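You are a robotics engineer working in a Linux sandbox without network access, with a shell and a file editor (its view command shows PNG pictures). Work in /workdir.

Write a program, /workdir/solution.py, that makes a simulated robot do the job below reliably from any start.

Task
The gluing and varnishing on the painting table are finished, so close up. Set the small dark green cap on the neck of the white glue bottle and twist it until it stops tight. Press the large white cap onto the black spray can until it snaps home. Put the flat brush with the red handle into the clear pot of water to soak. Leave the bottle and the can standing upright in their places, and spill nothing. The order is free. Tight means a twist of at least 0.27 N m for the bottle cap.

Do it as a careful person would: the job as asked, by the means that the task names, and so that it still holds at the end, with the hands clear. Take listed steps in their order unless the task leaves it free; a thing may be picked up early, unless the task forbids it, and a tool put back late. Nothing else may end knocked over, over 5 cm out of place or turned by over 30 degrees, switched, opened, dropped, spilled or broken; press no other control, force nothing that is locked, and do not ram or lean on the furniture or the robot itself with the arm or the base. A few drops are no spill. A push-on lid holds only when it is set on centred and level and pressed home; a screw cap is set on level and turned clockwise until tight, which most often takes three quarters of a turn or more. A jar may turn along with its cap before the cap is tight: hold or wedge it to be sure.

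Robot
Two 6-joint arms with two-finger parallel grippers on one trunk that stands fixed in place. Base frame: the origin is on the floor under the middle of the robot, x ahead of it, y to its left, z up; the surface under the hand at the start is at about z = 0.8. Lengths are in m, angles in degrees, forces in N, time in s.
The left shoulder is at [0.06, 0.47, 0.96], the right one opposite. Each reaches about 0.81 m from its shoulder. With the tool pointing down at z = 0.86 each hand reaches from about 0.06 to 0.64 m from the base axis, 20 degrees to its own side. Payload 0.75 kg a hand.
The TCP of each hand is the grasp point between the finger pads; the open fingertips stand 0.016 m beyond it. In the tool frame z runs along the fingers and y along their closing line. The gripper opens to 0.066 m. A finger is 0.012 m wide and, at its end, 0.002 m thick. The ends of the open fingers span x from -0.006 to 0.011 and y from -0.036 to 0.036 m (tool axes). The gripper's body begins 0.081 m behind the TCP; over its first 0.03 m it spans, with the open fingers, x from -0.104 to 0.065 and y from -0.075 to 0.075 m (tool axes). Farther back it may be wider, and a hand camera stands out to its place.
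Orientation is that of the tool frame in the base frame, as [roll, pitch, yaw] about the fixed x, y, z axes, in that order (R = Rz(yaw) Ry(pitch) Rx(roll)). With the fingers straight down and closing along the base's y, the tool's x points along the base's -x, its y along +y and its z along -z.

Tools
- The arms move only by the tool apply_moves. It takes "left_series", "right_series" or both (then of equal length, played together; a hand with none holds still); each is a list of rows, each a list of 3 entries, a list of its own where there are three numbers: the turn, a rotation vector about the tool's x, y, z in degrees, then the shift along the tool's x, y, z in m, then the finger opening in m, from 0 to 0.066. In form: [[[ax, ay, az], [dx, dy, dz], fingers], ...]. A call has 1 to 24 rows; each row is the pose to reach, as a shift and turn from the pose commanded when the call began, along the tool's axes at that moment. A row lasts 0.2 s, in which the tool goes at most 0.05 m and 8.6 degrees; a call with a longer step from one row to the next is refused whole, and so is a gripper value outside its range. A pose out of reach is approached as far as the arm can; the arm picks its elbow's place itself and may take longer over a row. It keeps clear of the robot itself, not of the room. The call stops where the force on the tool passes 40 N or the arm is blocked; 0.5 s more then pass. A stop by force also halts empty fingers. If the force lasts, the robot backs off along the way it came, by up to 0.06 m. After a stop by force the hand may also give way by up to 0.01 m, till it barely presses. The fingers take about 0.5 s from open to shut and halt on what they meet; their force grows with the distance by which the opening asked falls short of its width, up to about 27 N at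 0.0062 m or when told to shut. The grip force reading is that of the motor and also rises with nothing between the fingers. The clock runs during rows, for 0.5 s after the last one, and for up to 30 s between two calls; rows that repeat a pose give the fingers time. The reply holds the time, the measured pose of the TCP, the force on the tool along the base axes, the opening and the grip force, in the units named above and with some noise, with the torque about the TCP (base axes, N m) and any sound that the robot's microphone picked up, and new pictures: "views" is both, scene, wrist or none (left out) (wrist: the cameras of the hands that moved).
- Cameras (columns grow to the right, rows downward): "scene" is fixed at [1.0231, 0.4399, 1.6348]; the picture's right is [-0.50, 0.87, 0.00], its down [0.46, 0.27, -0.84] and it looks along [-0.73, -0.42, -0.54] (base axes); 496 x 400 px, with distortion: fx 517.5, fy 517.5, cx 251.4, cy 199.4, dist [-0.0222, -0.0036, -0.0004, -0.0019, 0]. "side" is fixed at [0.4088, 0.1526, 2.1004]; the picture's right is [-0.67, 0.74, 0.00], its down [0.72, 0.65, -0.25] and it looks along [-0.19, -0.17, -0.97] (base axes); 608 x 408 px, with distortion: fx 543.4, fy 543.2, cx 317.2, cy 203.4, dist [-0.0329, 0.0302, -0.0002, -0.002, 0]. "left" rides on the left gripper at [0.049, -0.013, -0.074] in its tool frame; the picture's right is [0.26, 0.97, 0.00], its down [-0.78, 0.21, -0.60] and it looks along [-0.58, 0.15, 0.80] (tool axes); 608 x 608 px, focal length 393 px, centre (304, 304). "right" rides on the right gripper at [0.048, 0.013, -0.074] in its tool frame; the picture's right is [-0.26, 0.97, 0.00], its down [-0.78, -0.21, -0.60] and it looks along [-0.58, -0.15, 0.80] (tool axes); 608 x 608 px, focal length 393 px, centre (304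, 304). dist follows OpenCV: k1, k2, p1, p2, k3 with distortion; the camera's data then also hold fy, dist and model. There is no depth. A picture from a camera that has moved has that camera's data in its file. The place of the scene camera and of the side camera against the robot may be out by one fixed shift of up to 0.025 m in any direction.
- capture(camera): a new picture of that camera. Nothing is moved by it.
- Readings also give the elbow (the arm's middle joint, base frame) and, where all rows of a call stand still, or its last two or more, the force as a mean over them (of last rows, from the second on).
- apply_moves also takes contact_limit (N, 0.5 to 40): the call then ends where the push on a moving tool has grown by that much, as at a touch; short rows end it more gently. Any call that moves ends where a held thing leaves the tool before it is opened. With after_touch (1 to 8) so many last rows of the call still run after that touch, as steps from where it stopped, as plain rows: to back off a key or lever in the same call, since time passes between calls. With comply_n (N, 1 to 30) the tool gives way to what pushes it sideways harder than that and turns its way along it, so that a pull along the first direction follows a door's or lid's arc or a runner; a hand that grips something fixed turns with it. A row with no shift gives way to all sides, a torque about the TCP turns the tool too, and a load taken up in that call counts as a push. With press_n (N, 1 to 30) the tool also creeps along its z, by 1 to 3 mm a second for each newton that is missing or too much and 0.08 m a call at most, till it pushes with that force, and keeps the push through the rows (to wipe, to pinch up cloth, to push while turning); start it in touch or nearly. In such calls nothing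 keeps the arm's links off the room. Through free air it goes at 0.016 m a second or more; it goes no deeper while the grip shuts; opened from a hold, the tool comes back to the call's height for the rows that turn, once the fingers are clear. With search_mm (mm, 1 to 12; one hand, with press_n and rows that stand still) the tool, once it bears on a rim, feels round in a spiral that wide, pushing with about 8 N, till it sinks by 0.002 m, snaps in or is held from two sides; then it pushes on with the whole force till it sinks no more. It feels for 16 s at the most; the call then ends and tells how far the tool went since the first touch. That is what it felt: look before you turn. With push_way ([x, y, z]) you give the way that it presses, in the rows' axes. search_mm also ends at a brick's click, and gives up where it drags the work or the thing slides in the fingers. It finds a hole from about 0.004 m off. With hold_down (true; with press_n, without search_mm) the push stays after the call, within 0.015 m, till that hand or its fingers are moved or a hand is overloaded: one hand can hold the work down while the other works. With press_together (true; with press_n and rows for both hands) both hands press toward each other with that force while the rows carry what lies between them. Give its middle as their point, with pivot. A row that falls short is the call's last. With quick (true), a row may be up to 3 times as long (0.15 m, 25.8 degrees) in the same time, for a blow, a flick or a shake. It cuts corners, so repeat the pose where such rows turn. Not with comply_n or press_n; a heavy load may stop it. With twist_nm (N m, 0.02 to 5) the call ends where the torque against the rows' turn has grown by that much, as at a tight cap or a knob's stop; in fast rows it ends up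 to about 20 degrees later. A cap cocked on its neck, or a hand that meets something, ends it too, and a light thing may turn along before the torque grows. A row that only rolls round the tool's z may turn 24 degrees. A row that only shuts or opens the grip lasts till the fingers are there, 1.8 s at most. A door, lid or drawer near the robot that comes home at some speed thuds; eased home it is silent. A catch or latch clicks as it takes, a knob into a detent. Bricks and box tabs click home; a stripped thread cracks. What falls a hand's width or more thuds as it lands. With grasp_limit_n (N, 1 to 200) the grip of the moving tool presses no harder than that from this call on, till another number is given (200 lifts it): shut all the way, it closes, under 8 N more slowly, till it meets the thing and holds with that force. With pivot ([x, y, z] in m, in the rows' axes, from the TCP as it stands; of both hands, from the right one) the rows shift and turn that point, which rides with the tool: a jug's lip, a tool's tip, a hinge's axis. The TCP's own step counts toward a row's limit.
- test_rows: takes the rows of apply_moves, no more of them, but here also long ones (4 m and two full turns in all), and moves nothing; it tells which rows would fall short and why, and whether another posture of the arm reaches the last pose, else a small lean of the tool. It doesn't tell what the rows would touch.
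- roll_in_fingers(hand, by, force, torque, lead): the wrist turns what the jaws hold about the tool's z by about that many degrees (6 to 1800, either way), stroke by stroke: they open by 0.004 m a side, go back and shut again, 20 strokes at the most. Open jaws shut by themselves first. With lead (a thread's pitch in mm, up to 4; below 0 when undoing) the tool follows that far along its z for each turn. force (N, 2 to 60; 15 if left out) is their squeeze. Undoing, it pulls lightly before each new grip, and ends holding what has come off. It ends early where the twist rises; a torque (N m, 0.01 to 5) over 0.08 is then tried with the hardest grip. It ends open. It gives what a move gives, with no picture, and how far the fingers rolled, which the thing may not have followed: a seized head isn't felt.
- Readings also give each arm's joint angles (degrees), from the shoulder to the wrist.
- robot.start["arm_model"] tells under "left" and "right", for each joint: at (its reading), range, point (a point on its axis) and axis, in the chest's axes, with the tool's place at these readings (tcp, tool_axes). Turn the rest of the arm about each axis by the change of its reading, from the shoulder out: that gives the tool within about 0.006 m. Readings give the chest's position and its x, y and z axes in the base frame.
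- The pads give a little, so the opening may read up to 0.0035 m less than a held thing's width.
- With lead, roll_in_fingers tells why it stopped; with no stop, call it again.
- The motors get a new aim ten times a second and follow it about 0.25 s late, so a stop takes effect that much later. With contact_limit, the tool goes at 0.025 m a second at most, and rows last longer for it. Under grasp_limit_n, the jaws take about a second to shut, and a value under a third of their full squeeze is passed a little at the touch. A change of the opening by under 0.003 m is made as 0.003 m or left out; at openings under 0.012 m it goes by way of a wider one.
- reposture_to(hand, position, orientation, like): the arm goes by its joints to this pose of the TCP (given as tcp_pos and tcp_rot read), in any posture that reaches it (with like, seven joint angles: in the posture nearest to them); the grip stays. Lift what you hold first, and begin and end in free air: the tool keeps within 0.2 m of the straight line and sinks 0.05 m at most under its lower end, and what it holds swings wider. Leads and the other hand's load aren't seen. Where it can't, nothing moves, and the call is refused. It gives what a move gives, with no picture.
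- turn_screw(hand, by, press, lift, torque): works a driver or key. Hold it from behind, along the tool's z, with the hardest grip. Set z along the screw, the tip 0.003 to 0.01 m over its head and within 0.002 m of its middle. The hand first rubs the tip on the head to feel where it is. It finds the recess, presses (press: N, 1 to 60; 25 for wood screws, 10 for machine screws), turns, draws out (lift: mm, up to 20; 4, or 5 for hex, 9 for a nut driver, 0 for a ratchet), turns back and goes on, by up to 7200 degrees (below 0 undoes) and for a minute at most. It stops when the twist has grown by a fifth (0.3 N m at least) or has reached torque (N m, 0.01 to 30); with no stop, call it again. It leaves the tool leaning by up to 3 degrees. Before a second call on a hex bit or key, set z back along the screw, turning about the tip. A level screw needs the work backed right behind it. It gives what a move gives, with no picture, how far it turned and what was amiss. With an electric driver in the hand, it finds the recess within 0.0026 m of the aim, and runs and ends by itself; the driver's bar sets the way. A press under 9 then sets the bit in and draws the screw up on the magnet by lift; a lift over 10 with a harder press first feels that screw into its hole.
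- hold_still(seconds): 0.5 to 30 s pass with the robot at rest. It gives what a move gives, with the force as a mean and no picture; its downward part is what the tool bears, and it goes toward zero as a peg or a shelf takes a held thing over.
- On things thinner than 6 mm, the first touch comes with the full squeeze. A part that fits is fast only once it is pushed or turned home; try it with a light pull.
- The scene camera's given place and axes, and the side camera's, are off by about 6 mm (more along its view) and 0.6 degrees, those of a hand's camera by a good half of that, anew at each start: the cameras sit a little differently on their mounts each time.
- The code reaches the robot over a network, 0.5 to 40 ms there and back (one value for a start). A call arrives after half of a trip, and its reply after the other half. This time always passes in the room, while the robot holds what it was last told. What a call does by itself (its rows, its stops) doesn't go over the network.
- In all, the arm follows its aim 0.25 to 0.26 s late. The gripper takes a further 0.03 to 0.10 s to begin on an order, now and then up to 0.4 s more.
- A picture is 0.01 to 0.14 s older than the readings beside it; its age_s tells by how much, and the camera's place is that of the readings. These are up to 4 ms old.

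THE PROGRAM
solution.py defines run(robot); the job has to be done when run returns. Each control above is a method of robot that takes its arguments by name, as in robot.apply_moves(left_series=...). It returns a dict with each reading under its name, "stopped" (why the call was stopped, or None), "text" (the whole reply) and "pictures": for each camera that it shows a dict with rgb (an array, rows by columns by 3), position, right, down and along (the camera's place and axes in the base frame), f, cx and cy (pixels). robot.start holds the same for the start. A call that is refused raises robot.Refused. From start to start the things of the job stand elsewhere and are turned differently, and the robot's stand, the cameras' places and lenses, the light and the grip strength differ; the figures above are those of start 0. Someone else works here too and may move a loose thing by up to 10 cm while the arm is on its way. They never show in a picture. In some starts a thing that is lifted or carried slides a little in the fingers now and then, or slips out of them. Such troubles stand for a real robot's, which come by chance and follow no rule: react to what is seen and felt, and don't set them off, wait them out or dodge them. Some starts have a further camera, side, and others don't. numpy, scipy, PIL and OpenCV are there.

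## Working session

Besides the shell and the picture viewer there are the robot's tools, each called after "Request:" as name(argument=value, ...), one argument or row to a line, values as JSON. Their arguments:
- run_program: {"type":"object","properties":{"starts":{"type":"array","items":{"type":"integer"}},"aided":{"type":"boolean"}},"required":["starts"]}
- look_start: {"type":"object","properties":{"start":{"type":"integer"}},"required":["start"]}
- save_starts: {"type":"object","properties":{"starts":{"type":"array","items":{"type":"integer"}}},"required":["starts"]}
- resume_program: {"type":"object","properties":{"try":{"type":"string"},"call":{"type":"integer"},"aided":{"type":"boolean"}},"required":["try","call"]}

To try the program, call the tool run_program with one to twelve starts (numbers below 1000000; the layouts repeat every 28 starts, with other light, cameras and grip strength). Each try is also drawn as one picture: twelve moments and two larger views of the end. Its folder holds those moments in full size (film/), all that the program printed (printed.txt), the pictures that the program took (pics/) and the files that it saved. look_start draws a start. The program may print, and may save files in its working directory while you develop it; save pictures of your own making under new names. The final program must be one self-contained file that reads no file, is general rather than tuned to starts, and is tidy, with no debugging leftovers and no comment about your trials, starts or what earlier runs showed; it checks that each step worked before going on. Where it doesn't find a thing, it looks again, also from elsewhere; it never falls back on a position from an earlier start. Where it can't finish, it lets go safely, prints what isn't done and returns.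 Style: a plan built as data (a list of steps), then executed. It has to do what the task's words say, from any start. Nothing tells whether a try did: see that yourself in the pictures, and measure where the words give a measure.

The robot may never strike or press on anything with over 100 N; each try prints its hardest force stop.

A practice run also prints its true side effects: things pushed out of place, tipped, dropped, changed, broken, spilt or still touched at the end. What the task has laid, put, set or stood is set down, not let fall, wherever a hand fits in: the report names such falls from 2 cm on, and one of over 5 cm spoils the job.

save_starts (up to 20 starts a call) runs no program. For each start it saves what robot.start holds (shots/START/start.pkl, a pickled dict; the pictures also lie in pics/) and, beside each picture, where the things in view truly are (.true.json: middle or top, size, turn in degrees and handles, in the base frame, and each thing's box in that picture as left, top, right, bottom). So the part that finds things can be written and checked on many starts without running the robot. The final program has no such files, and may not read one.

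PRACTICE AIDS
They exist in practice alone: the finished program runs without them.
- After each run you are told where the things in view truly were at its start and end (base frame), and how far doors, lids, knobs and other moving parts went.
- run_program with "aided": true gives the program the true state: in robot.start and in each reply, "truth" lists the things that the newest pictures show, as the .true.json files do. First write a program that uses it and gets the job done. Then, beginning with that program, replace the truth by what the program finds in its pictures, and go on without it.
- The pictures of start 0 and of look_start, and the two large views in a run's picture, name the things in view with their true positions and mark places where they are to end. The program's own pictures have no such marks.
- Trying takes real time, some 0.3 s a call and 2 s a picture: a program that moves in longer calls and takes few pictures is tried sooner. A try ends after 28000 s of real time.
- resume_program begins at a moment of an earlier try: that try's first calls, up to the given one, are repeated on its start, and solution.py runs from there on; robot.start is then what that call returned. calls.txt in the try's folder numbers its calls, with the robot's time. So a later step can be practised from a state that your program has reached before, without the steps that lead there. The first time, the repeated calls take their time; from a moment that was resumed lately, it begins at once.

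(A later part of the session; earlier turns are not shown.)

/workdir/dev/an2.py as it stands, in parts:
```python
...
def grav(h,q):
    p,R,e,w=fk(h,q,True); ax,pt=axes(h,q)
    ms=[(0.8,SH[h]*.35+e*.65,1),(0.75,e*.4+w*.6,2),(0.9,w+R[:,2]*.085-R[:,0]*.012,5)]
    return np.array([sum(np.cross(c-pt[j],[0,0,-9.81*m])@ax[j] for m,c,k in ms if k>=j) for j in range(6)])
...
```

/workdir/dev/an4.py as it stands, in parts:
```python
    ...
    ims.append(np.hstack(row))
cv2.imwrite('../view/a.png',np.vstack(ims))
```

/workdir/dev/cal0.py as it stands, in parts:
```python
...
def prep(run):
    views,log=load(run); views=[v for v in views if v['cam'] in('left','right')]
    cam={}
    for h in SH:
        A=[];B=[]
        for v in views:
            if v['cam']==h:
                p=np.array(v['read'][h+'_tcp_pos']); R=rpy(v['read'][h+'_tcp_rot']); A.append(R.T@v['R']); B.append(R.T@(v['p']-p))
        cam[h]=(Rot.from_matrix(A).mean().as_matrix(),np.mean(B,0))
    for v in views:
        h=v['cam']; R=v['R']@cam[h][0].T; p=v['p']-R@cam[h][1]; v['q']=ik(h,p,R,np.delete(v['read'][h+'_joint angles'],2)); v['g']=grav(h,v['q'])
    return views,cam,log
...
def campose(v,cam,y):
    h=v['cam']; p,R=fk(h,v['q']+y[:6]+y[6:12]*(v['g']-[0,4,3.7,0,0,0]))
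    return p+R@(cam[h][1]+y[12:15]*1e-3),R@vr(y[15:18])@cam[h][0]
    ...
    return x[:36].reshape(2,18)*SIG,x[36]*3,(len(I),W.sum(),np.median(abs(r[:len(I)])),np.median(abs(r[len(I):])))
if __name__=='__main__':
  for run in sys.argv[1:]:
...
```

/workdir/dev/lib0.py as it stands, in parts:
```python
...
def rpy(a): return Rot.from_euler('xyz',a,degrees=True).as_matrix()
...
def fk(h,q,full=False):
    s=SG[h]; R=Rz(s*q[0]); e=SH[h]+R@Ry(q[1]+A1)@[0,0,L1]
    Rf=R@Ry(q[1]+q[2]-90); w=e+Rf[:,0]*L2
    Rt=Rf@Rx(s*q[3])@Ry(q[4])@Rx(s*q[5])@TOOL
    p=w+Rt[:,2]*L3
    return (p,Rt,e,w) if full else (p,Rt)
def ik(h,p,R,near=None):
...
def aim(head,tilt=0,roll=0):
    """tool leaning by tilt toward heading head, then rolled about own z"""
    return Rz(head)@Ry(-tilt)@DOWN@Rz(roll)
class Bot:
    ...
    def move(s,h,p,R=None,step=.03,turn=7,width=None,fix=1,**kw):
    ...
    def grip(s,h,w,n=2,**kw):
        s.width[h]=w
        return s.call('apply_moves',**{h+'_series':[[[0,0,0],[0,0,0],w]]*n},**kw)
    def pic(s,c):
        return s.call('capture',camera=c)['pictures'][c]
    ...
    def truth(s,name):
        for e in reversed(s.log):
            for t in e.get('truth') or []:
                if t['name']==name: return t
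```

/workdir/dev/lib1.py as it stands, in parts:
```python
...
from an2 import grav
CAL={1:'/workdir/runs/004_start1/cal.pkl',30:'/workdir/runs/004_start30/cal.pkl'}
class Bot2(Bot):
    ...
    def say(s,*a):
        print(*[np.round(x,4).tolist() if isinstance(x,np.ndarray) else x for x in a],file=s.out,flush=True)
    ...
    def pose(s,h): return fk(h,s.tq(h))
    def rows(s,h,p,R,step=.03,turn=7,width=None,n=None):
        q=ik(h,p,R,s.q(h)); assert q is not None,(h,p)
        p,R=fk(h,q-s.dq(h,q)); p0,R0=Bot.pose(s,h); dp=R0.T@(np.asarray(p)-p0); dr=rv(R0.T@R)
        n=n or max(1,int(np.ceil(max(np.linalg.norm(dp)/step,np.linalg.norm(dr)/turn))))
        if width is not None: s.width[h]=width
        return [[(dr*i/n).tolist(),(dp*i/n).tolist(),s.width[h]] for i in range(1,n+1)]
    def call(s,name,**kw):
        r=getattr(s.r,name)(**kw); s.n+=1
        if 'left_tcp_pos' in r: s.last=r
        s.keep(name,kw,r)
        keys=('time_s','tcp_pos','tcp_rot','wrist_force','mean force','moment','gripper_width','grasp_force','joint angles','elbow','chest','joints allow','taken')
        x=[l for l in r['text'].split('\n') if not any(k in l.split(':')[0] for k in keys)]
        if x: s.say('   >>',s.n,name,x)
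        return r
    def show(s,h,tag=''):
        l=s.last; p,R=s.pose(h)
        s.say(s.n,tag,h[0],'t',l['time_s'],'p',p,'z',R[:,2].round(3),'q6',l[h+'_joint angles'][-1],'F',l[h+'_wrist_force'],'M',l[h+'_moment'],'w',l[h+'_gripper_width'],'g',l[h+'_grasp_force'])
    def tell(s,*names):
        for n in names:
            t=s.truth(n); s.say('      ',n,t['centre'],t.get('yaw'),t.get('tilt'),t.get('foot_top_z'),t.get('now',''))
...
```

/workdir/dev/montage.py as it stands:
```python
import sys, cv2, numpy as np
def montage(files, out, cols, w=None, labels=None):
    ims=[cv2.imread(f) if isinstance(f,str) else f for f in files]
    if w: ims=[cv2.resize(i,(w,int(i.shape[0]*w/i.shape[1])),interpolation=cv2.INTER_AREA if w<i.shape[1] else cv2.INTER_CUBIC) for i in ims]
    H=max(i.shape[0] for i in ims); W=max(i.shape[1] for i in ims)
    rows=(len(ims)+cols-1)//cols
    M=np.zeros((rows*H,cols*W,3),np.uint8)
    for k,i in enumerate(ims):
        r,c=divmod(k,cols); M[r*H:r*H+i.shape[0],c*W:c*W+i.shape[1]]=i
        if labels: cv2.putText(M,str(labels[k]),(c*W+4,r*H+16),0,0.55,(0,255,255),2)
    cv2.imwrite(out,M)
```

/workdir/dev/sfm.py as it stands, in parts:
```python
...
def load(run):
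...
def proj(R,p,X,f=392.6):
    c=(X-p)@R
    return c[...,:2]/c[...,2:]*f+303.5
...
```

View /workdir/view/a.png

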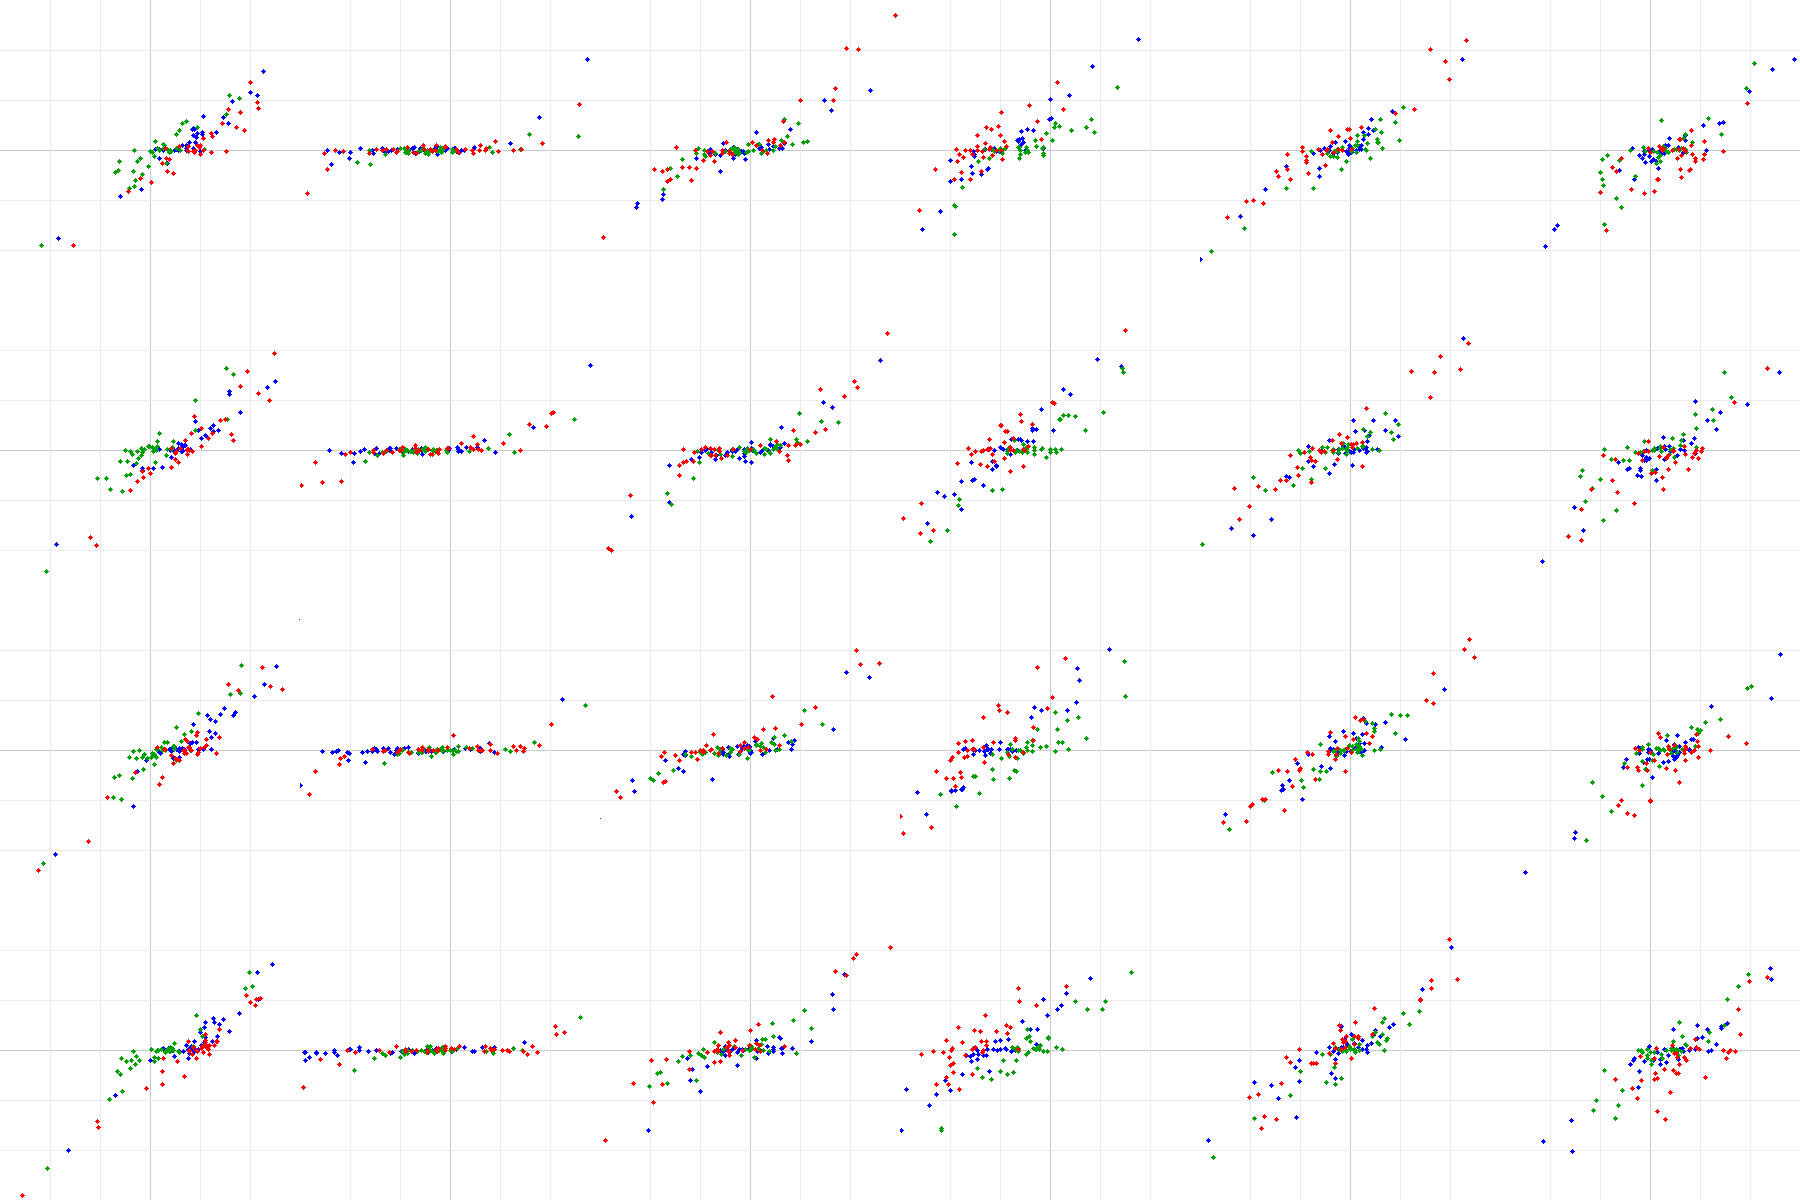

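```bash
cd /workdir; cat > solution.py <<'E'
import sys; sys.path.insert(0,'/workdir/dev')
from lib1 import *
def run(robot):
    b=Bot2(robot,1)
    b.move('right',[.27,-.22,1.17],aim(75,52),fix=1)
    for head in (-90,0,90,-45,45):
        b.move('left',[.36,.12,1.08],aim(head),fix=1); b.pic('right')
    b.grip('left',0.0); b.move('left',[.36,.12,1.08],aim(-90),fix=1); b.pic('right')
    b.grip('left',0.066); b.move('left',[.33,-.0,1.17],aim(-60,88),fix=1); b.pic('right')
    b.move('left',[.36,.12,1.08],aim(-90),fix=0)
    b.move('right',[.3,-.1,1.2],aim(100,45),fix=1); b.pic('right')
    b.move('left',[.25,.3,1.15],aim(-170),fix=0); b.pic('left')
    b.move('right',[.25,-.2,1.15],aim(170),fix=0); b.pic('right')
E
cat > dev/prof2.py <<'E'
from cal0 import *
from montage import montage
Y,cam0=pickle.load(open('/workdir/runs/004_start1/cal.pkl','rb'))
def getviews(run):
    views,cam,log=prep(run)
    for v in views:
        h=v['cam']; R=v['R']@cam0[h][0].T; p=v['p']-R@cam0[h][1]; v['q']=ik(h,p,R,v['q']); v['g']=grav(h,v['q'])
        v['pt'],v['Rt']=campose(v,cam0,Y[int(h=='right')])
    return views
def tool(v,h):
    q=ik(h,np.array(v['read'][h+'_tcp_pos']),rpy(v['read'][h+'_tcp_rot'])); return fk(h,q+Y[int(h=='right')][:6])
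def sect(v,ax,s=2.2,hw=130):
    p,R=tool(v,'left'); a,z=np.meshgrid(np.arange(-hw,hw,1/s)*1e-3,np.arange(-250,30,1/s)*1e-3)
    X=p+a[...,None]*R[:,ax]+z[...,None]*R[:,2]
    uv=proj(v['Rt'],v['pt'],X).astype(np.float32); im=cv2.remap(cv2.imread(v['file']),uv[...,0],uv[...,1],cv2.INTER_CUBIC)
    im=(255*(im/255.)**.55).astype(np.uint8)
    for x in range(-120,hw,20):
        for z in range(-240,30,20): cv2.circle(im,(int((x+hw)*s),int((z+250)*s)),1,(0,0,255) if x else (255,0,255),-1)
        cv2.putText(im,str(x),(int((x+hw)*s)-10,610),0,.35,(255,0,0))
    for z in range(-240,30,20): cv2.putText(im,str(z),(0,int((z+250)*s)+4),0,.4,(255,0,0))
    print(R.T@(v['pt']-p)*1e3)
    return im
if __name__=='__main__':
    V=getviews(sys.argv[1])[2:]
    montage([sect(V[0],1),sect(V[1],0),sect(V[2],1),sect(V[5],1),cv2.imread(V[6]['file'])[::-1,::-1],cv2.imread(V[7]['file'])[::-1,::-1]],'../view/a.png',3)
E
```

```text
(no output)
```

Request:
run_program(
  starts=[1],
  aided=true,
)

```text
start 1: the program ran to its end; ended at 48 s after 33 calls; force stops 0; side effects: none; picture: runs/008_start1/film.png
truly, at the start (base frame, m): glue bottle middle [0.396, 0.223, 0.878], turned 85.0 degrees; spray can middle [0.415, -0.164, 0.905], turned -87.0 degrees; small brush middle [0.321, -0.005, 0.805], turned 90.0 degrees; brush pot middle [0.404, 0.009, 0.86], turned -3.0 degrees; spray nozzle middle [0.415, -0.164, 1.022], slid to -0.0 (shut 0.0, open 0.003); bottle cap middle [0.29, 0.18, 0.809], turned -90.0 degrees; spray can cap middle [0.31, -0.26, 0.827], turned -90.0 degrees
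truly, at the end (base frame, m): glue bottle middle [0.396, 0.223, 0.878], turned 85.0 degrees; spray can middle [0.415, -0.164, 0.905], turned -87.0 degrees; small brush middle [0.321, -0.005, 0.805], turned 90.0 degrees; brush pot middle [0.404, 0.009, 0.86], turned -3.0 degrees; spray nozzle middle [0.415, -0.164, 1.022], slid to -0.0 (shut 0.0, open 0.003); spray can cap middle [0.31, -0.26, 0.827], turned -90.0 degrees; bottle cap middle [0.29, 0.18, 0.809], turned -90.0 degrees
truly, parts that move: spray nozzle slides from 0 (shut) to 3 (open) mm: -0 at the start, -0 to -0 on the way, -0 at the end
```

```bash
cd /workdir/dev; python3 prof2.py $(ls -d ../runs/* | tail -1)
```

```text
[-420.92 -122.77  -96.02]
[ 120.02 -420.64  -99.8 ]
[419.29 125.7  -97.42]
[-420.07 -126.37 -100.66]
```

View /workdir/view/a.png

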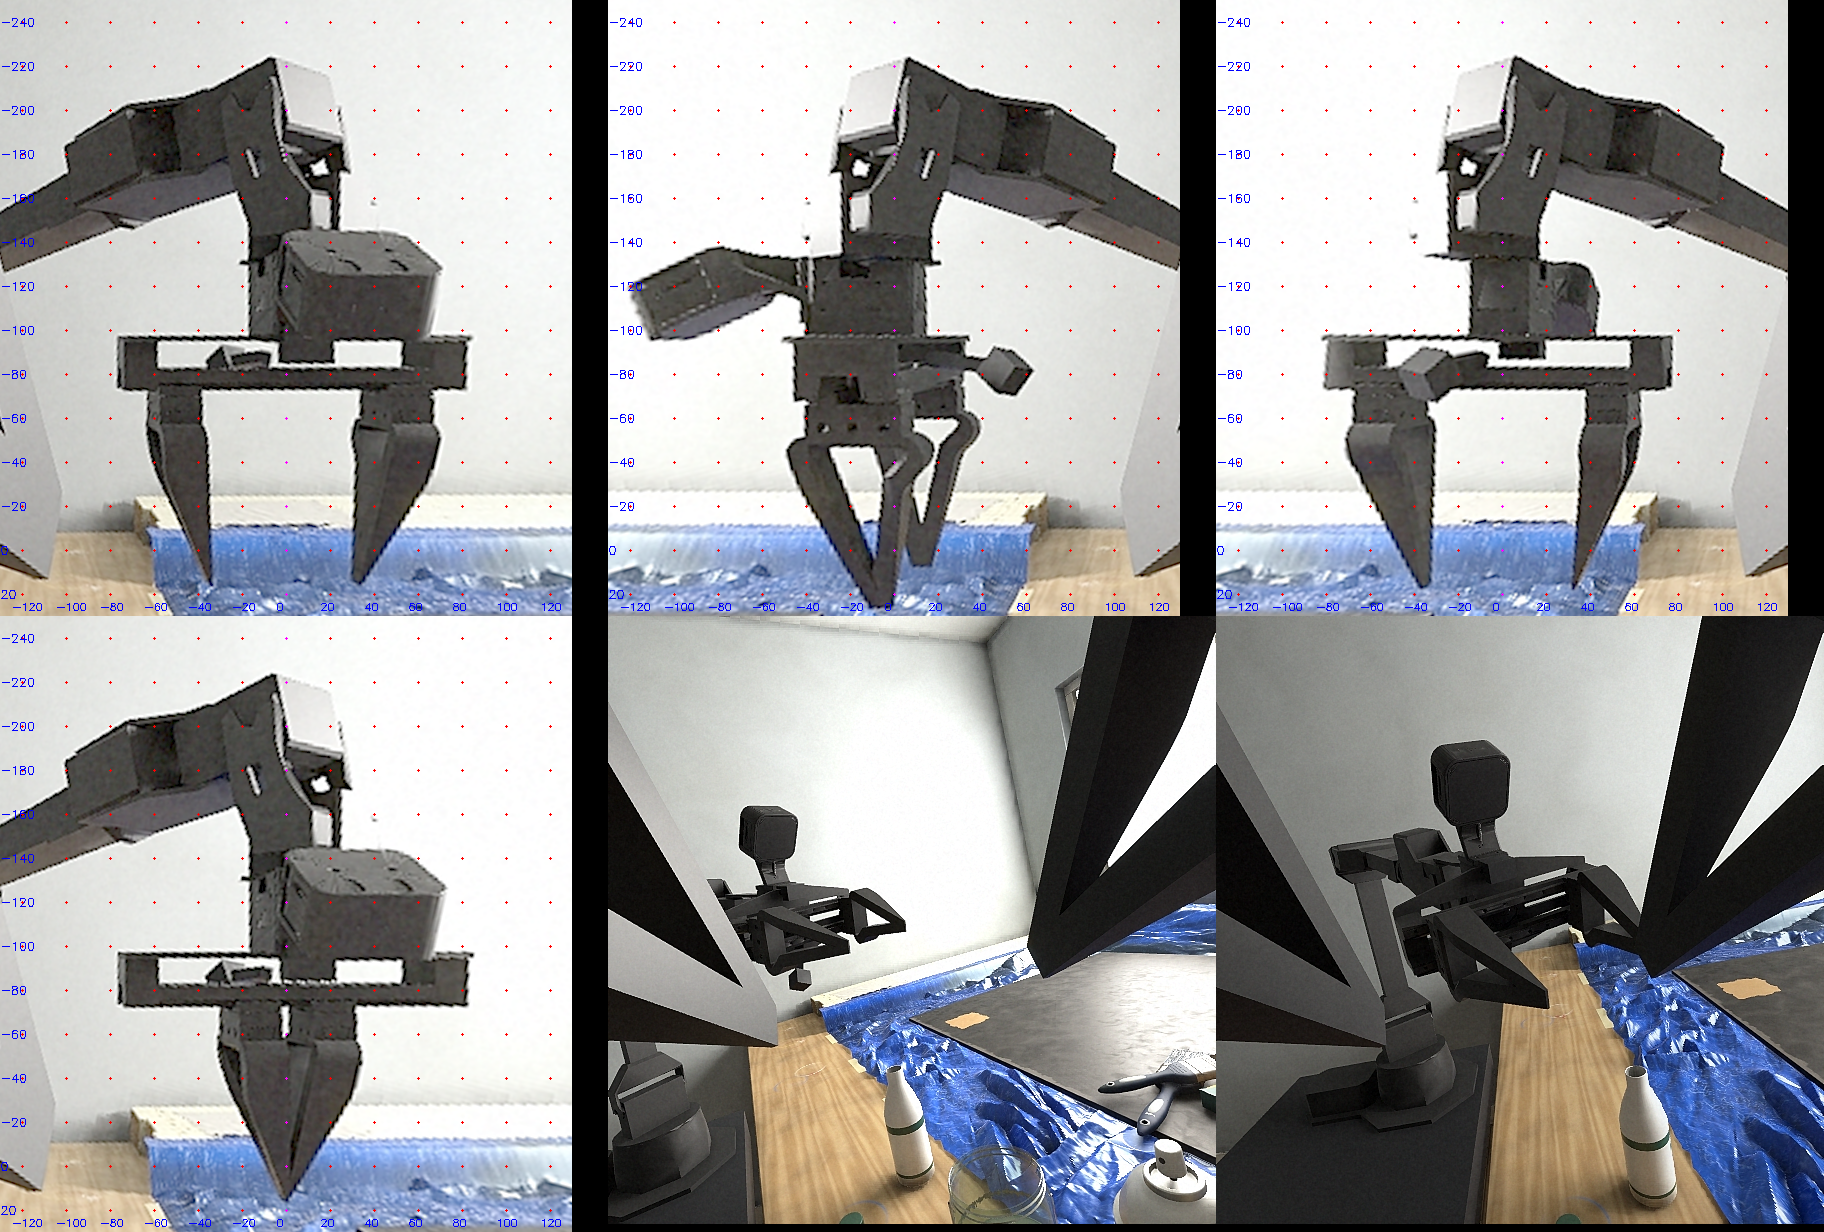

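```bash
cd /workdir; cat >> dev/lib1.py <<'E'
    def trim(s,h,p,off=(0,0,0),tol=.0005,n=6):
        for i in range(n):
            p0,R0=s.pose(h); e=np.asarray(p)-p0-R0@off; s.say('     trim',(e*1e3).round(1))
            if np.linalg.norm(e[:2])<tol: break
            arm=R0@(np.array(off)+[0,0,L3]); e[2]=0
            w=np.cross(arm,e)/(arm@arm); T=Rot.from_rotvec(w).as_matrix(); c=p0-R0[:,2]*L3
            s.call('apply_moves',**{h+'_series':s.rows(h,c+T@(p0-c),T@R0)})
    def shift(s,h,d,step=.01,**kw):
        R=Bot.pose(s,h)[1]; d=R.T@np.array(d,float); n=max(1,int(np.ceil(np.linalg.norm(d)/step)))
        return s.call('apply_moves',**{h+'_series':[[[0,0,0],(d*i/n).tolist(),s.width[h]] for i in range(1,n+1)]},**kw)
E
cat > solution.py <<'E'
import sys; sys.path.insert(0,'/workdir/dev')
from lib1 import *
def run(robot):
    b=Bot2(robot,1); h='left'; C=np.array([.29,.18]); B=np.array([.396,.223])
    b.move('right',[.33,-.05,1.06],aim(75,45),fix=0)
    R=aim(-100)
    b.move(h,[*C,1.0],R,fix=0,width=.05); b.move(h,[*C,.86],R,fix=1); b.trim(h,[*C,.86])
    b.shift(h,[0,0,.83-b.pose(h)[0][2]]); b.trim(h,[*C,.83]); b.shift(h,[0,0,.8195-b.pose(h)[0][2]]); b.show(h,'down'); b.pic(h)
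    b.grip(h,0,4); b.show(h,'gripped'); p,Rg=b.pose(h); b.pic(h); b.tell('bottle cap')
    t=np.array(b.truth('bottle cap')['centre'])-[0,0,.009]; off=Rg.T@(t-p); b.say('off',off)
    b.shift(h,[0,0,.2],.02); b.show(h,'up'); b.pic(h); b.tell('bottle cap')
    R=aim(60)
    b.move(h,np.r_[B,1.0]-R@off,R,fix=1); b.trim(h,[*B,1.0],off)
    b.shift(h,[0,0,.964-(b.pose(h)[0]+R@off)[2]]); b.trim(h,[*B,.964],off); b.show(h,'over'); b.pic(h); b.pic('right'); b.tell('bottle cap')
    b.say('CALL',b.n)
    for k in range(7):
        b.shift(h,[0,0,-.003]); b.show(h,'step'); b.tell('bottle cap','glue bottle')
    b.pic(h); b.pic('right')
E
```

```text
(no output)
```

Request:
run_program(
  starts=[1],
  aided=true,
)

```text
start 1: the program ran to its end; ended at 34 s after 34 calls; force stops 0; side effects: glue/cap is still touched; picture: runs/009_start1/film.png
truly, at the start (base frame, m): glue bottle middle [0.396, 0.223, 0.878], turned 85.0 degrees; spray can middle [0.415, -0.164, 0.905], turned -87.0 degrees; small brush middle [0.321, -0.005, 0.805], turned 90.0 degrees; brush pot middle [0.404, 0.009, 0.86], turned -3.0 degrees; spray nozzle middle [0.415, -0.164, 1.022], slid to -0.0 (shut 0.0, open 0.003); bottle cap middle [0.29, 0.18, 0.809], turned -90.0 degrees; spray can cap middle [0.31, -0.26, 0.827], turned -90.0 degrees
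truly, at the end (base frame, m): glue bottle middle [0.397, 0.223, 0.878], turned 86.0 degrees; spray can middle [0.415, -0.164, 0.905], turned -87.0 degrees; small brush middle [0.321, -0.005, 0.805], turned 90.0 degrees; brush pot middle [0.404, 0.009, 0.86], turned -3.0 degrees; bottle cap middle [0.405, 0.216, 0.966], turned 70.0 degrees; spray nozzle middle [0.415, -0.164, 1.022], slid to -0.0 (shut 0.0, open 0.003); spray can cap middle [0.31, -0.26, 0.827], turned -90.0 degrees
truly, parts that move: spray nozzle slides from 0 (shut) to 3 (open) mm: -0 at the start, -0 to -0 on the way, -0 at the end
```

```bash
cd /workdir; cat > dev/last.py <<'E'
import sys,glob,cv2; sys.path.insert(0,'/workdir/dev')
from montage import montage
run=sorted(glob.glob('/workdir/runs/*'))[-1]
print(run); print(open(run+'/dev.txt').read())
f=[x for x in sorted(glob.glob(run+'/pics/*.png')) if '/000_' not in x][-8:]
if f: montage([cv2.imread(x)[::-1,::-1].copy() if x[-8:-4] in('left','ight') else cv2.imread(x) for x in f],'/workdir/view/a.png',4,w=400,labels=[x[-14:-4] for x in f])
E
python3 dev/last.py
```

```text
/workdir/runs/009_start1
     trim [-0.1, 0.4, -1.1]
     trim [0.3, -1.0, -0.2]
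     trim [0.7, -1.5, 2.2]
     trim [0.3, 0.2, 2.4]
8 down l t 12.4 p [0.2909, 0.178, 0.8221] z [0.004, -0.016, -1.0] q6 -48.8 F [0.8, -2.6, 5.8] M [0.38, 0.19, -0.03] w 0.05 g 0.1
10 gripped l t 14.0 p [0.2909, 0.1784, 0.8214] z [0.004, -0.016, -1.0] q6 -48.8 F [-5.3, 5.9, 5.5] M [-0.29, -0.25, 0.01] w 0.0285 g 27.7
       bottle cap [0.295, 0.179, 0.809] -91.0 0 [0.8, 0.818] 
off [0.0017, 0.0038, 0.0214]
12 up l t 16.8 p [0.2912, 0.1791, 1.0039] z [-0.018, 0.015, -1.0] q6 -48.1 F [0.5, -1.2, -8.6] M [-0.33, -0.11, 0.03] w 0.0285 g 28.1
       bottle cap [0.294, 0.18, 0.991] -90.0 2 [0.982, 1.001] 
     trim [-0.9, -1.2, -0.6]
     trim [-0.0, 0.3, -0.8]
     trim [-1.2, 1.8, -4.3]
     trim [-0.6, 1.2, -3.0]
     trim [0.7, -0.1, -2.0]
     trim [0.8, -0.3, -0.4]
     trim [-0.0, -0.7, -0.4]
     trim [-0.0, -0.7, -0.3]
23 over l t 29.1 p [0.4005, 0.223, 0.9856] z [-0.002, 0.003, -1.0] q6 96.7 F [-5.1, 4.0, 2.2] M [0.3, 0.32, 0.0] w 0.0285 g 28.0
       bottle cap [0.402, 0.218, 0.973] 70.0 1 [0.964, 0.982] 
CALL 25
26 step l t 29.8 p [0.4019, 0.2223, 0.9852] z [0.004, -0.0, -1.0] q6 96.7 F [3.3, -3.1, 6.0] M [0.29, 0.3, -0.02] w 0.0285 g 28.1
       bottle cap [0.403, 0.218, 0.973] 70.0 1 [0.964, 0.982] 
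       glue bottle [0.396, 0.223, 0.878] 85.0 0 [0.8, 0.957] 
27 step l t 30.6 p [0.4022, 0.222, 0.9833] z [0.006, -0.003, -1.0] q6 96.7 F [2.4, -2.0, 6.5] M [0.31, 0.26, -0.02] w 0.0285 g 27.9
       bottle cap [0.404, 0.217, 0.971] 70.0 1 [0.961, 0.98] 
       glue bottle [0.396, 0.223, 0.878] 85.0 0 [0.8, 0.957] 
28 step l t 31.3 p [0.4017, 0.2223, 0.981] z [0.006, -0.003, -1.0] q6 96.7 F [2.9, -0.9, 6.1] M [0.3, 0.3, -0.03] w 0.0285 g 27.9
       bottle cap [0.403, 0.218, 0.969] 70.0 1 [0.959, 0.978] 
       glue bottle [0.396, 0.223, 0.878] 85.0 0 [0.8, 0.957] 
29 step l t 32.0 p [0.4023, 0.2218, 0.9781] z [0.006, -0.003, -1.0] q6 96.7 F [2.0, -1.1, 8.8] M [0.28, 0.29, -0.04] w 0.0285 g 27.8
       bottle cap [0.404, 0.217, 0.966] 70.0 1 [0.956, 0.975] 
       glue bottle [0.396, 0.223, 0.878] 85.0 0 [0.8, 0.957] 
30 step l t 32.7 p [0.403, 0.2215, 0.9779] z [0.012, -0.007, -1.0] q6 96.7 F [10.2, -6.3, 18.6] M [0.43, 0.47, 0.0] w 0.0285 g 27.9
       bottle cap [0.405, 0.217, 0.966] 70.0 1 [0.956, 0.975] 
       glue bottle [0.396, 0.223, 0.878] 85.0 0 [0.8, 0.957] 
31 step l t 33.5 p [0.4032, 0.2213, 0.9777] z [0.017, -0.012, -1.0] q6 96.7 F [9.1, -6.3, 20.8] M [0.48, 0.46, -0.04] w 0.0285 g 27.9
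       bottle cap [0.405, 0.217, 0.966] 70.0 1 [0.956, 0.975] 
       glue bottle [0.396, 0.223, 0.878] 86.0 0 [0.8, 0.957] 
32 step l t 34.2 p [0.4036, 0.2211, 0.9774] z [0.022, -0.014, -1.0] q6 96.7 F [8.9, -6.5, 22.4] M [0.45, 0.52, -0.02] w 0.0285 g 28.1
       bottle cap [0.405, 0.216, 0.966] 70.0 1 [0.956, 0.975] 
       glue bottle [0.397, 0.223, 0.878] 86.0 0 [0.8, 0.957] 
```

View /workdir/view/a.png

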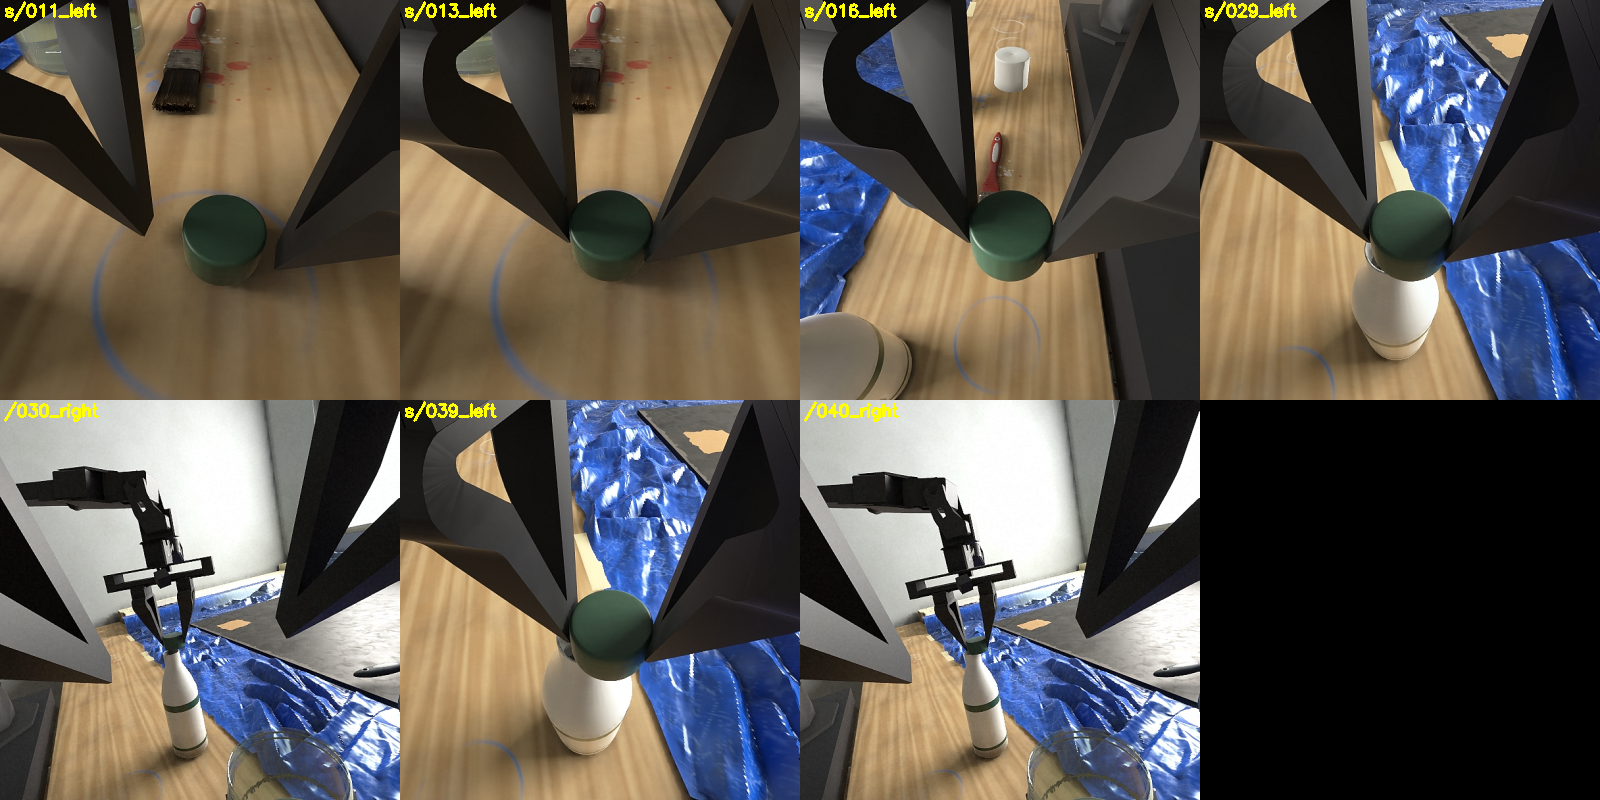

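```bash
cd /workdir/dev; cat > ov.py <<'E'
from prof2 import *
th=np.linspace(0,2*np.pi,40)
def ring(c,r,z): return np.c_[c[0]+r*np.cos(th),c[1]+r*np.sin(th),np.full(40,z)]
def overlay(v,c,hw=75,s=3):
    im=cv2.resize(cv2.imread(v['file']),None,fx=s,fy=s,interpolation=cv2.INTER_CUBIC)
    T={t['name']:t for t in v['truth']}; rings=[]
    for n,rs in {'bottle cap':[(.015,0),(.0145,.018)],'glue bottle':[(.012,.157),(.027,.088),(.027,.077),(.026,0)],'spray can cap':[(.033,0),(.031,.054)],'spray can':[(.032,0),(.0325,.188),(.014,.214),(.0058,.229)]}.items():
        if n in T: rings+=[ring(T[n]['centre'],r,T[n]['foot_top_z'][0]+z) for r,z in rs]
    for X in rings:
        for u in proj(v['Rt'],v['pt'],X): cv2.circle(im,tuple(np.clip((u+.5)*s,-9999,9999).astype(int).tolist()),1,(0,0,255),-1)
    u=np.clip(proj(v['Rt'],v['pt'],np.array(c)),hw,608-hw).astype(int)
    return im[(u[1]-hw)*s:(u[1]+hw)*s,(u[0]-hw)*s:(u[0]+hw)*s]
if __name__=='__main__':
    V=getviews('../runs/009_start1')[2:]; W=getviews('../runs/004_start1')
    print([(i,v['q'].round(0).tolist()) for i,v in enumerate(V)])
    montage([overlay(V[0],[.29,.18,.81]),overlay(V[1],[.29,.18,.81]),overlay(V[3],[.396,.223,.94]),overlay(V[4],[.396,.223,.94]),overlay(W[1],[.29,.18,.81]),overlay(W[6],[.396,.223,.9]),overlay(W[22],[.29,.18,.81]),overlay(W[40],[.31,-.26,.81])],'../view/a.png',4)
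E
python3 ov.py
```

```text
[(0, [51.0, 18.0, 115.0, 2.0, 45.0, -49.0]), (1, [51.0, 18.0, 115.0, 2.0, 45.0, -49.0]), (2, [51.0, 4.0, 96.0, 1.0, 81.0, -48.0]), (3, [36.0, 13.0, 87.0, 1.0, 79.0, 97.0]), (4, [50.0, 3.0, 98.0, 27.0, 41.0, -38.0]), (5, [36.0, 13.0, 88.0, 1.0, 76.0, 97.0]), (6, [50.0, 3.0, 98.0, 27.0, 41.0, -38.0])]
```

View /workdir/view/a.png

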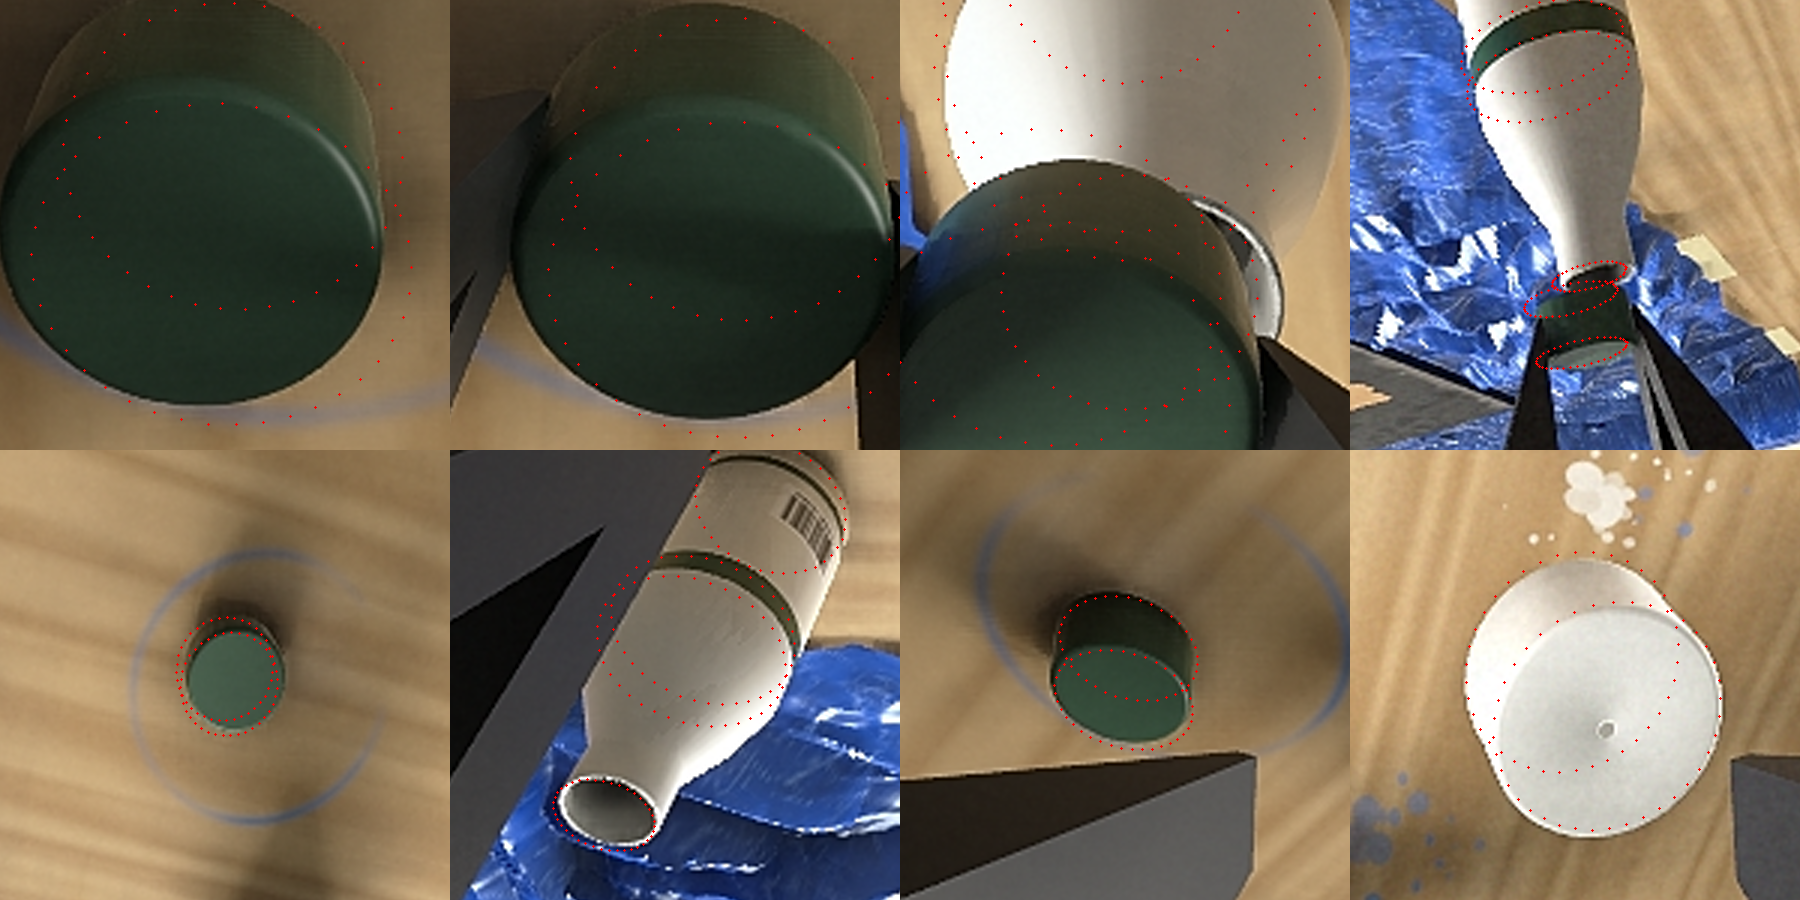

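```bash
cd /workdir; cat > solution.py <<'E'
import sys; sys.path.insert(0,'/workdir/dev')
from lib1 import *
def run(robot):
    b=Bot2(robot,1); h='left'; b.width[h]=0; B=np.array([.396,.223])
    for k in range(2):
        p,R=b.pose(h); e=B-b.truth('bottle cap')['centre'][:2]
        b.trim(h,p+np.r_[e,0]); b.tell('bottle cap')
    p=b.pose(h)[0]
    for k in range(3):
        b.shift(h,[0,0,-.003]); b.trim(h,p); b.show(h,'step'); b.tell('bottle cap')
    b.say('CALL',b.n)
    b.call('apply_moves',left_series=[[[0,0,0],[0,0,0],0]]*8,press_n=6); b.show(h,'press'); b.tell('bottle cap','glue bottle')
    b.pic(h); b.pic('right')
    b.say('CALL',b.n)
    for k in range(3):
        b.call('apply_moves',left_series=[[[0,0,10*i],[0,0,0],0] for i in range(1,9)],press_n=8); b.show(h,'turn'); b.tell('bottle cap','glue bottle')
    b.pic(h); b.pic('right')
    for k in range(3):
        b.call('roll_in_fingers',hand=h,by=120,lead=3); b.show(h,'roll'); b.tell('bottle cap','glue bottle')
    b.pic(h); b.pic('right')
E
```

```text
(no output)
```

Request:
resume_program(
  try="runs/009_start1",
  call=23,
  aided=true,
)

```text
start 1: the program crashed; ended at 66 s after 15 calls; force stops 0; side effects: glue/cap is still touched; picture: runs/010_start1/film.png
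truly, at the start (base frame, m): glue bottle middle [0.396, 0.223, 0.878], turned 85.0 degrees; spray can middle [0.415, -0.164, 0.905], turned -87.0 degrees; small brush middle [0.321, -0.005, 0.805], turned 90.0 degrees; brush pot middle [0.404, 0.009, 0.86], turned -3.0 degrees; spray nozzle middle [0.415, -0.164, 1.022], slid to -0.0 (shut 0.0, open 0.003); bottle cap middle [0.29, 0.18, 0.809], turned -90.0 degrees; spray can cap middle [0.31, -0.26, 0.827], turned -90.0 degrees
truly, at the end (base frame, m): glue bottle middle [0.394, 0.226, 0.879], turned 75.0 degrees; spray can middle [0.415, -0.164, 0.905], turned -87.0 degrees; small brush middle [0.321, -0.005, 0.805], turned 90.0 degrees; brush pot middle [0.404, 0.009, 0.86], turned -3.0 degrees; bottle cap middle [0.394, 0.225, 0.955], turned -172.0 degrees; spray nozzle middle [0.415, -0.164, 1.022], slid to -0.0 (shut 0.0, open 0.003); spray can cap middle [0.31, -0.26, 0.827], turned -90.0 degrees
truly, parts that move: spray nozzle slides from 0 (shut) to 3 (open) mm: -0 at the start, -0 to -0 on the way, -0 at the end
Traceback (most recent call last):
  File "solution.py", line 19, in run
    b.call('roll_in_fingers',hand=h,by=120,lead=3); b.show(h,'roll'); b.tell('bottle cap','glue bottle')
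                                                    ~~~~~~^^^^^^^^^^
  File "/workdir/dev/lib1.py", line 27, in show
    l=s.last; p,R=s.pose(h)
                  ~~~~~~^^^
  File "/workdir/dev/lib1.py", line 11, in pose
    def pose(s,h): return fk(h,s.tq(h))
                               ~~~~^^^
  File "/workdir/dev/lib1.py", line 10, in tq
    def tq(s,h): q=ik(h,*Bot.pose(s,h),s.q(h)); return q+s.dq(h,q)
                                                         ~~~~^^^^^
  File "/workdir/dev/lib1.py", line 9, in dq
    def dq(s,h,q): y=s.Y[h]; return y[:6]+y[6:12]*(grav(h,q)-[0,4,3.7,0,0,0])
                                                   ~~~~^^^^^
  File "/workdir/dev/an2.py", line 7, in grav
    p,R,e,w=fk(h,q,True); ax,pt=axes(h,q)
            ~~^^^^^^^^^^
  File "/workdir/dev/lib0.py", line 17, in fk
    s=SG[h]; R=Rz(s*q[0]); e=SH[h]+R@Ry(q[1]+A1)@[0,0,L1]
                    ~^^^
TypeError: 'NoneType' object is not subscriptable
```

```bash
cd /workdir; python3 dev/last.py | grep -v trim
```

```text
/workdir/runs/010_start1
       bottle cap [0.396, 0.223, 0.973] 70.0 2 [0.964, 0.983] 
       bottle cap [0.396, 0.223, 0.973] 70.0 2 [0.964, 0.983] 
2 step l t 30.5 p [0.395, 0.2275, 0.9855] z [-0.034, 0.023, -0.999] q6 96.7 F [-2.4, 1.3, 3.9] M [0.33, 0.27, 0.02] w 0.0285 g 28.1
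       bottle cap [0.396, 0.223, 0.973] 70.0 2 [0.964, 0.983] 
5 step l t 32.7 p [0.3953, 0.2275, 0.9828] z [-0.032, 0.022, -0.999] q6 96.7 F [2.5, -0.2, 5.8] M [0.29, 0.28, 0.03] w 0.0285 g 27.9
       bottle cap [0.397, 0.223, 0.97] 70.0 2 [0.961, 0.98] 
6 step l t 33.4 p [0.3948, 0.2276, 0.9795] z [-0.032, 0.022, -0.999] q6 96.7 F [3.9, -2.4, 5.8] M [0.3, 0.31, -0.04] w 0.0285 g 28.4
       bottle cap [0.396, 0.223, 0.967] 70.0 2 [0.958, 0.977] 
CALL 6
7 press l t 35.5 p [0.3955, 0.227, 0.9698] z [-0.022, 0.014, -1.0] q6 96.7 F [1.3, -0.9, 10.9] M [-0.07, -0.33, 0.03] w 0.0285 g 28.2
       bottle cap [0.397, 0.223, 0.957] 70.0 1 [0.948, 0.967] 
       glue bottle [0.395, 0.223, 0.879] 85.0 1 [0.8, 0.958] 
CALL 9
10 turn l t 37.7 p [0.3949, 0.2263, 0.9685] z [-0.023, 0.013, -1.0] q6 17.2 F [-3.0, 2.9, 6.7] M [-0.25, -0.36, 0.09] w 0.0285 g 27.6
       bottle cap [0.395, 0.225, 0.956] -10.0 0 [0.947, 0.965] 
       glue bottle [0.395, 0.225, 0.878] 82.0 0 [0.8, 0.957] 
11 turn l t 39.9 p [0.3945, 0.2256, 0.9678] z [-0.016, 0.007, -1.0] q6 -62.7 F [4.2, -4.8, 22.5] M [0.52, 0.48, 0.03] w 0.0285 g 28.2
       bottle cap [0.398, 0.226, 0.956] -90.0 1 [0.946, 0.965] 
       glue bottle [0.396, 0.226, 0.879] 78.0 1 [0.8, 0.958] 
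12 turn l t 42.0 p [0.3942, 0.2262, 0.9671] z [-0.02, 0.012, -1.0] q6 -142.8 F [-0.2, -0.8, 14.0] M [0.0, 0.14, 0.09] w 0.0285 g 28.1
       bottle cap [0.4, 0.224, 0.955] -170.0 2 [0.945, 0.965] 
       glue bottle [0.397, 0.226, 0.879] 76.0 2 [0.8, 0.959] 
   >> 15 roll_in_fingers ['fingers rolled: 3.0', 'strokes: 3', 'stopped: the arm has no room for the strokes']
```

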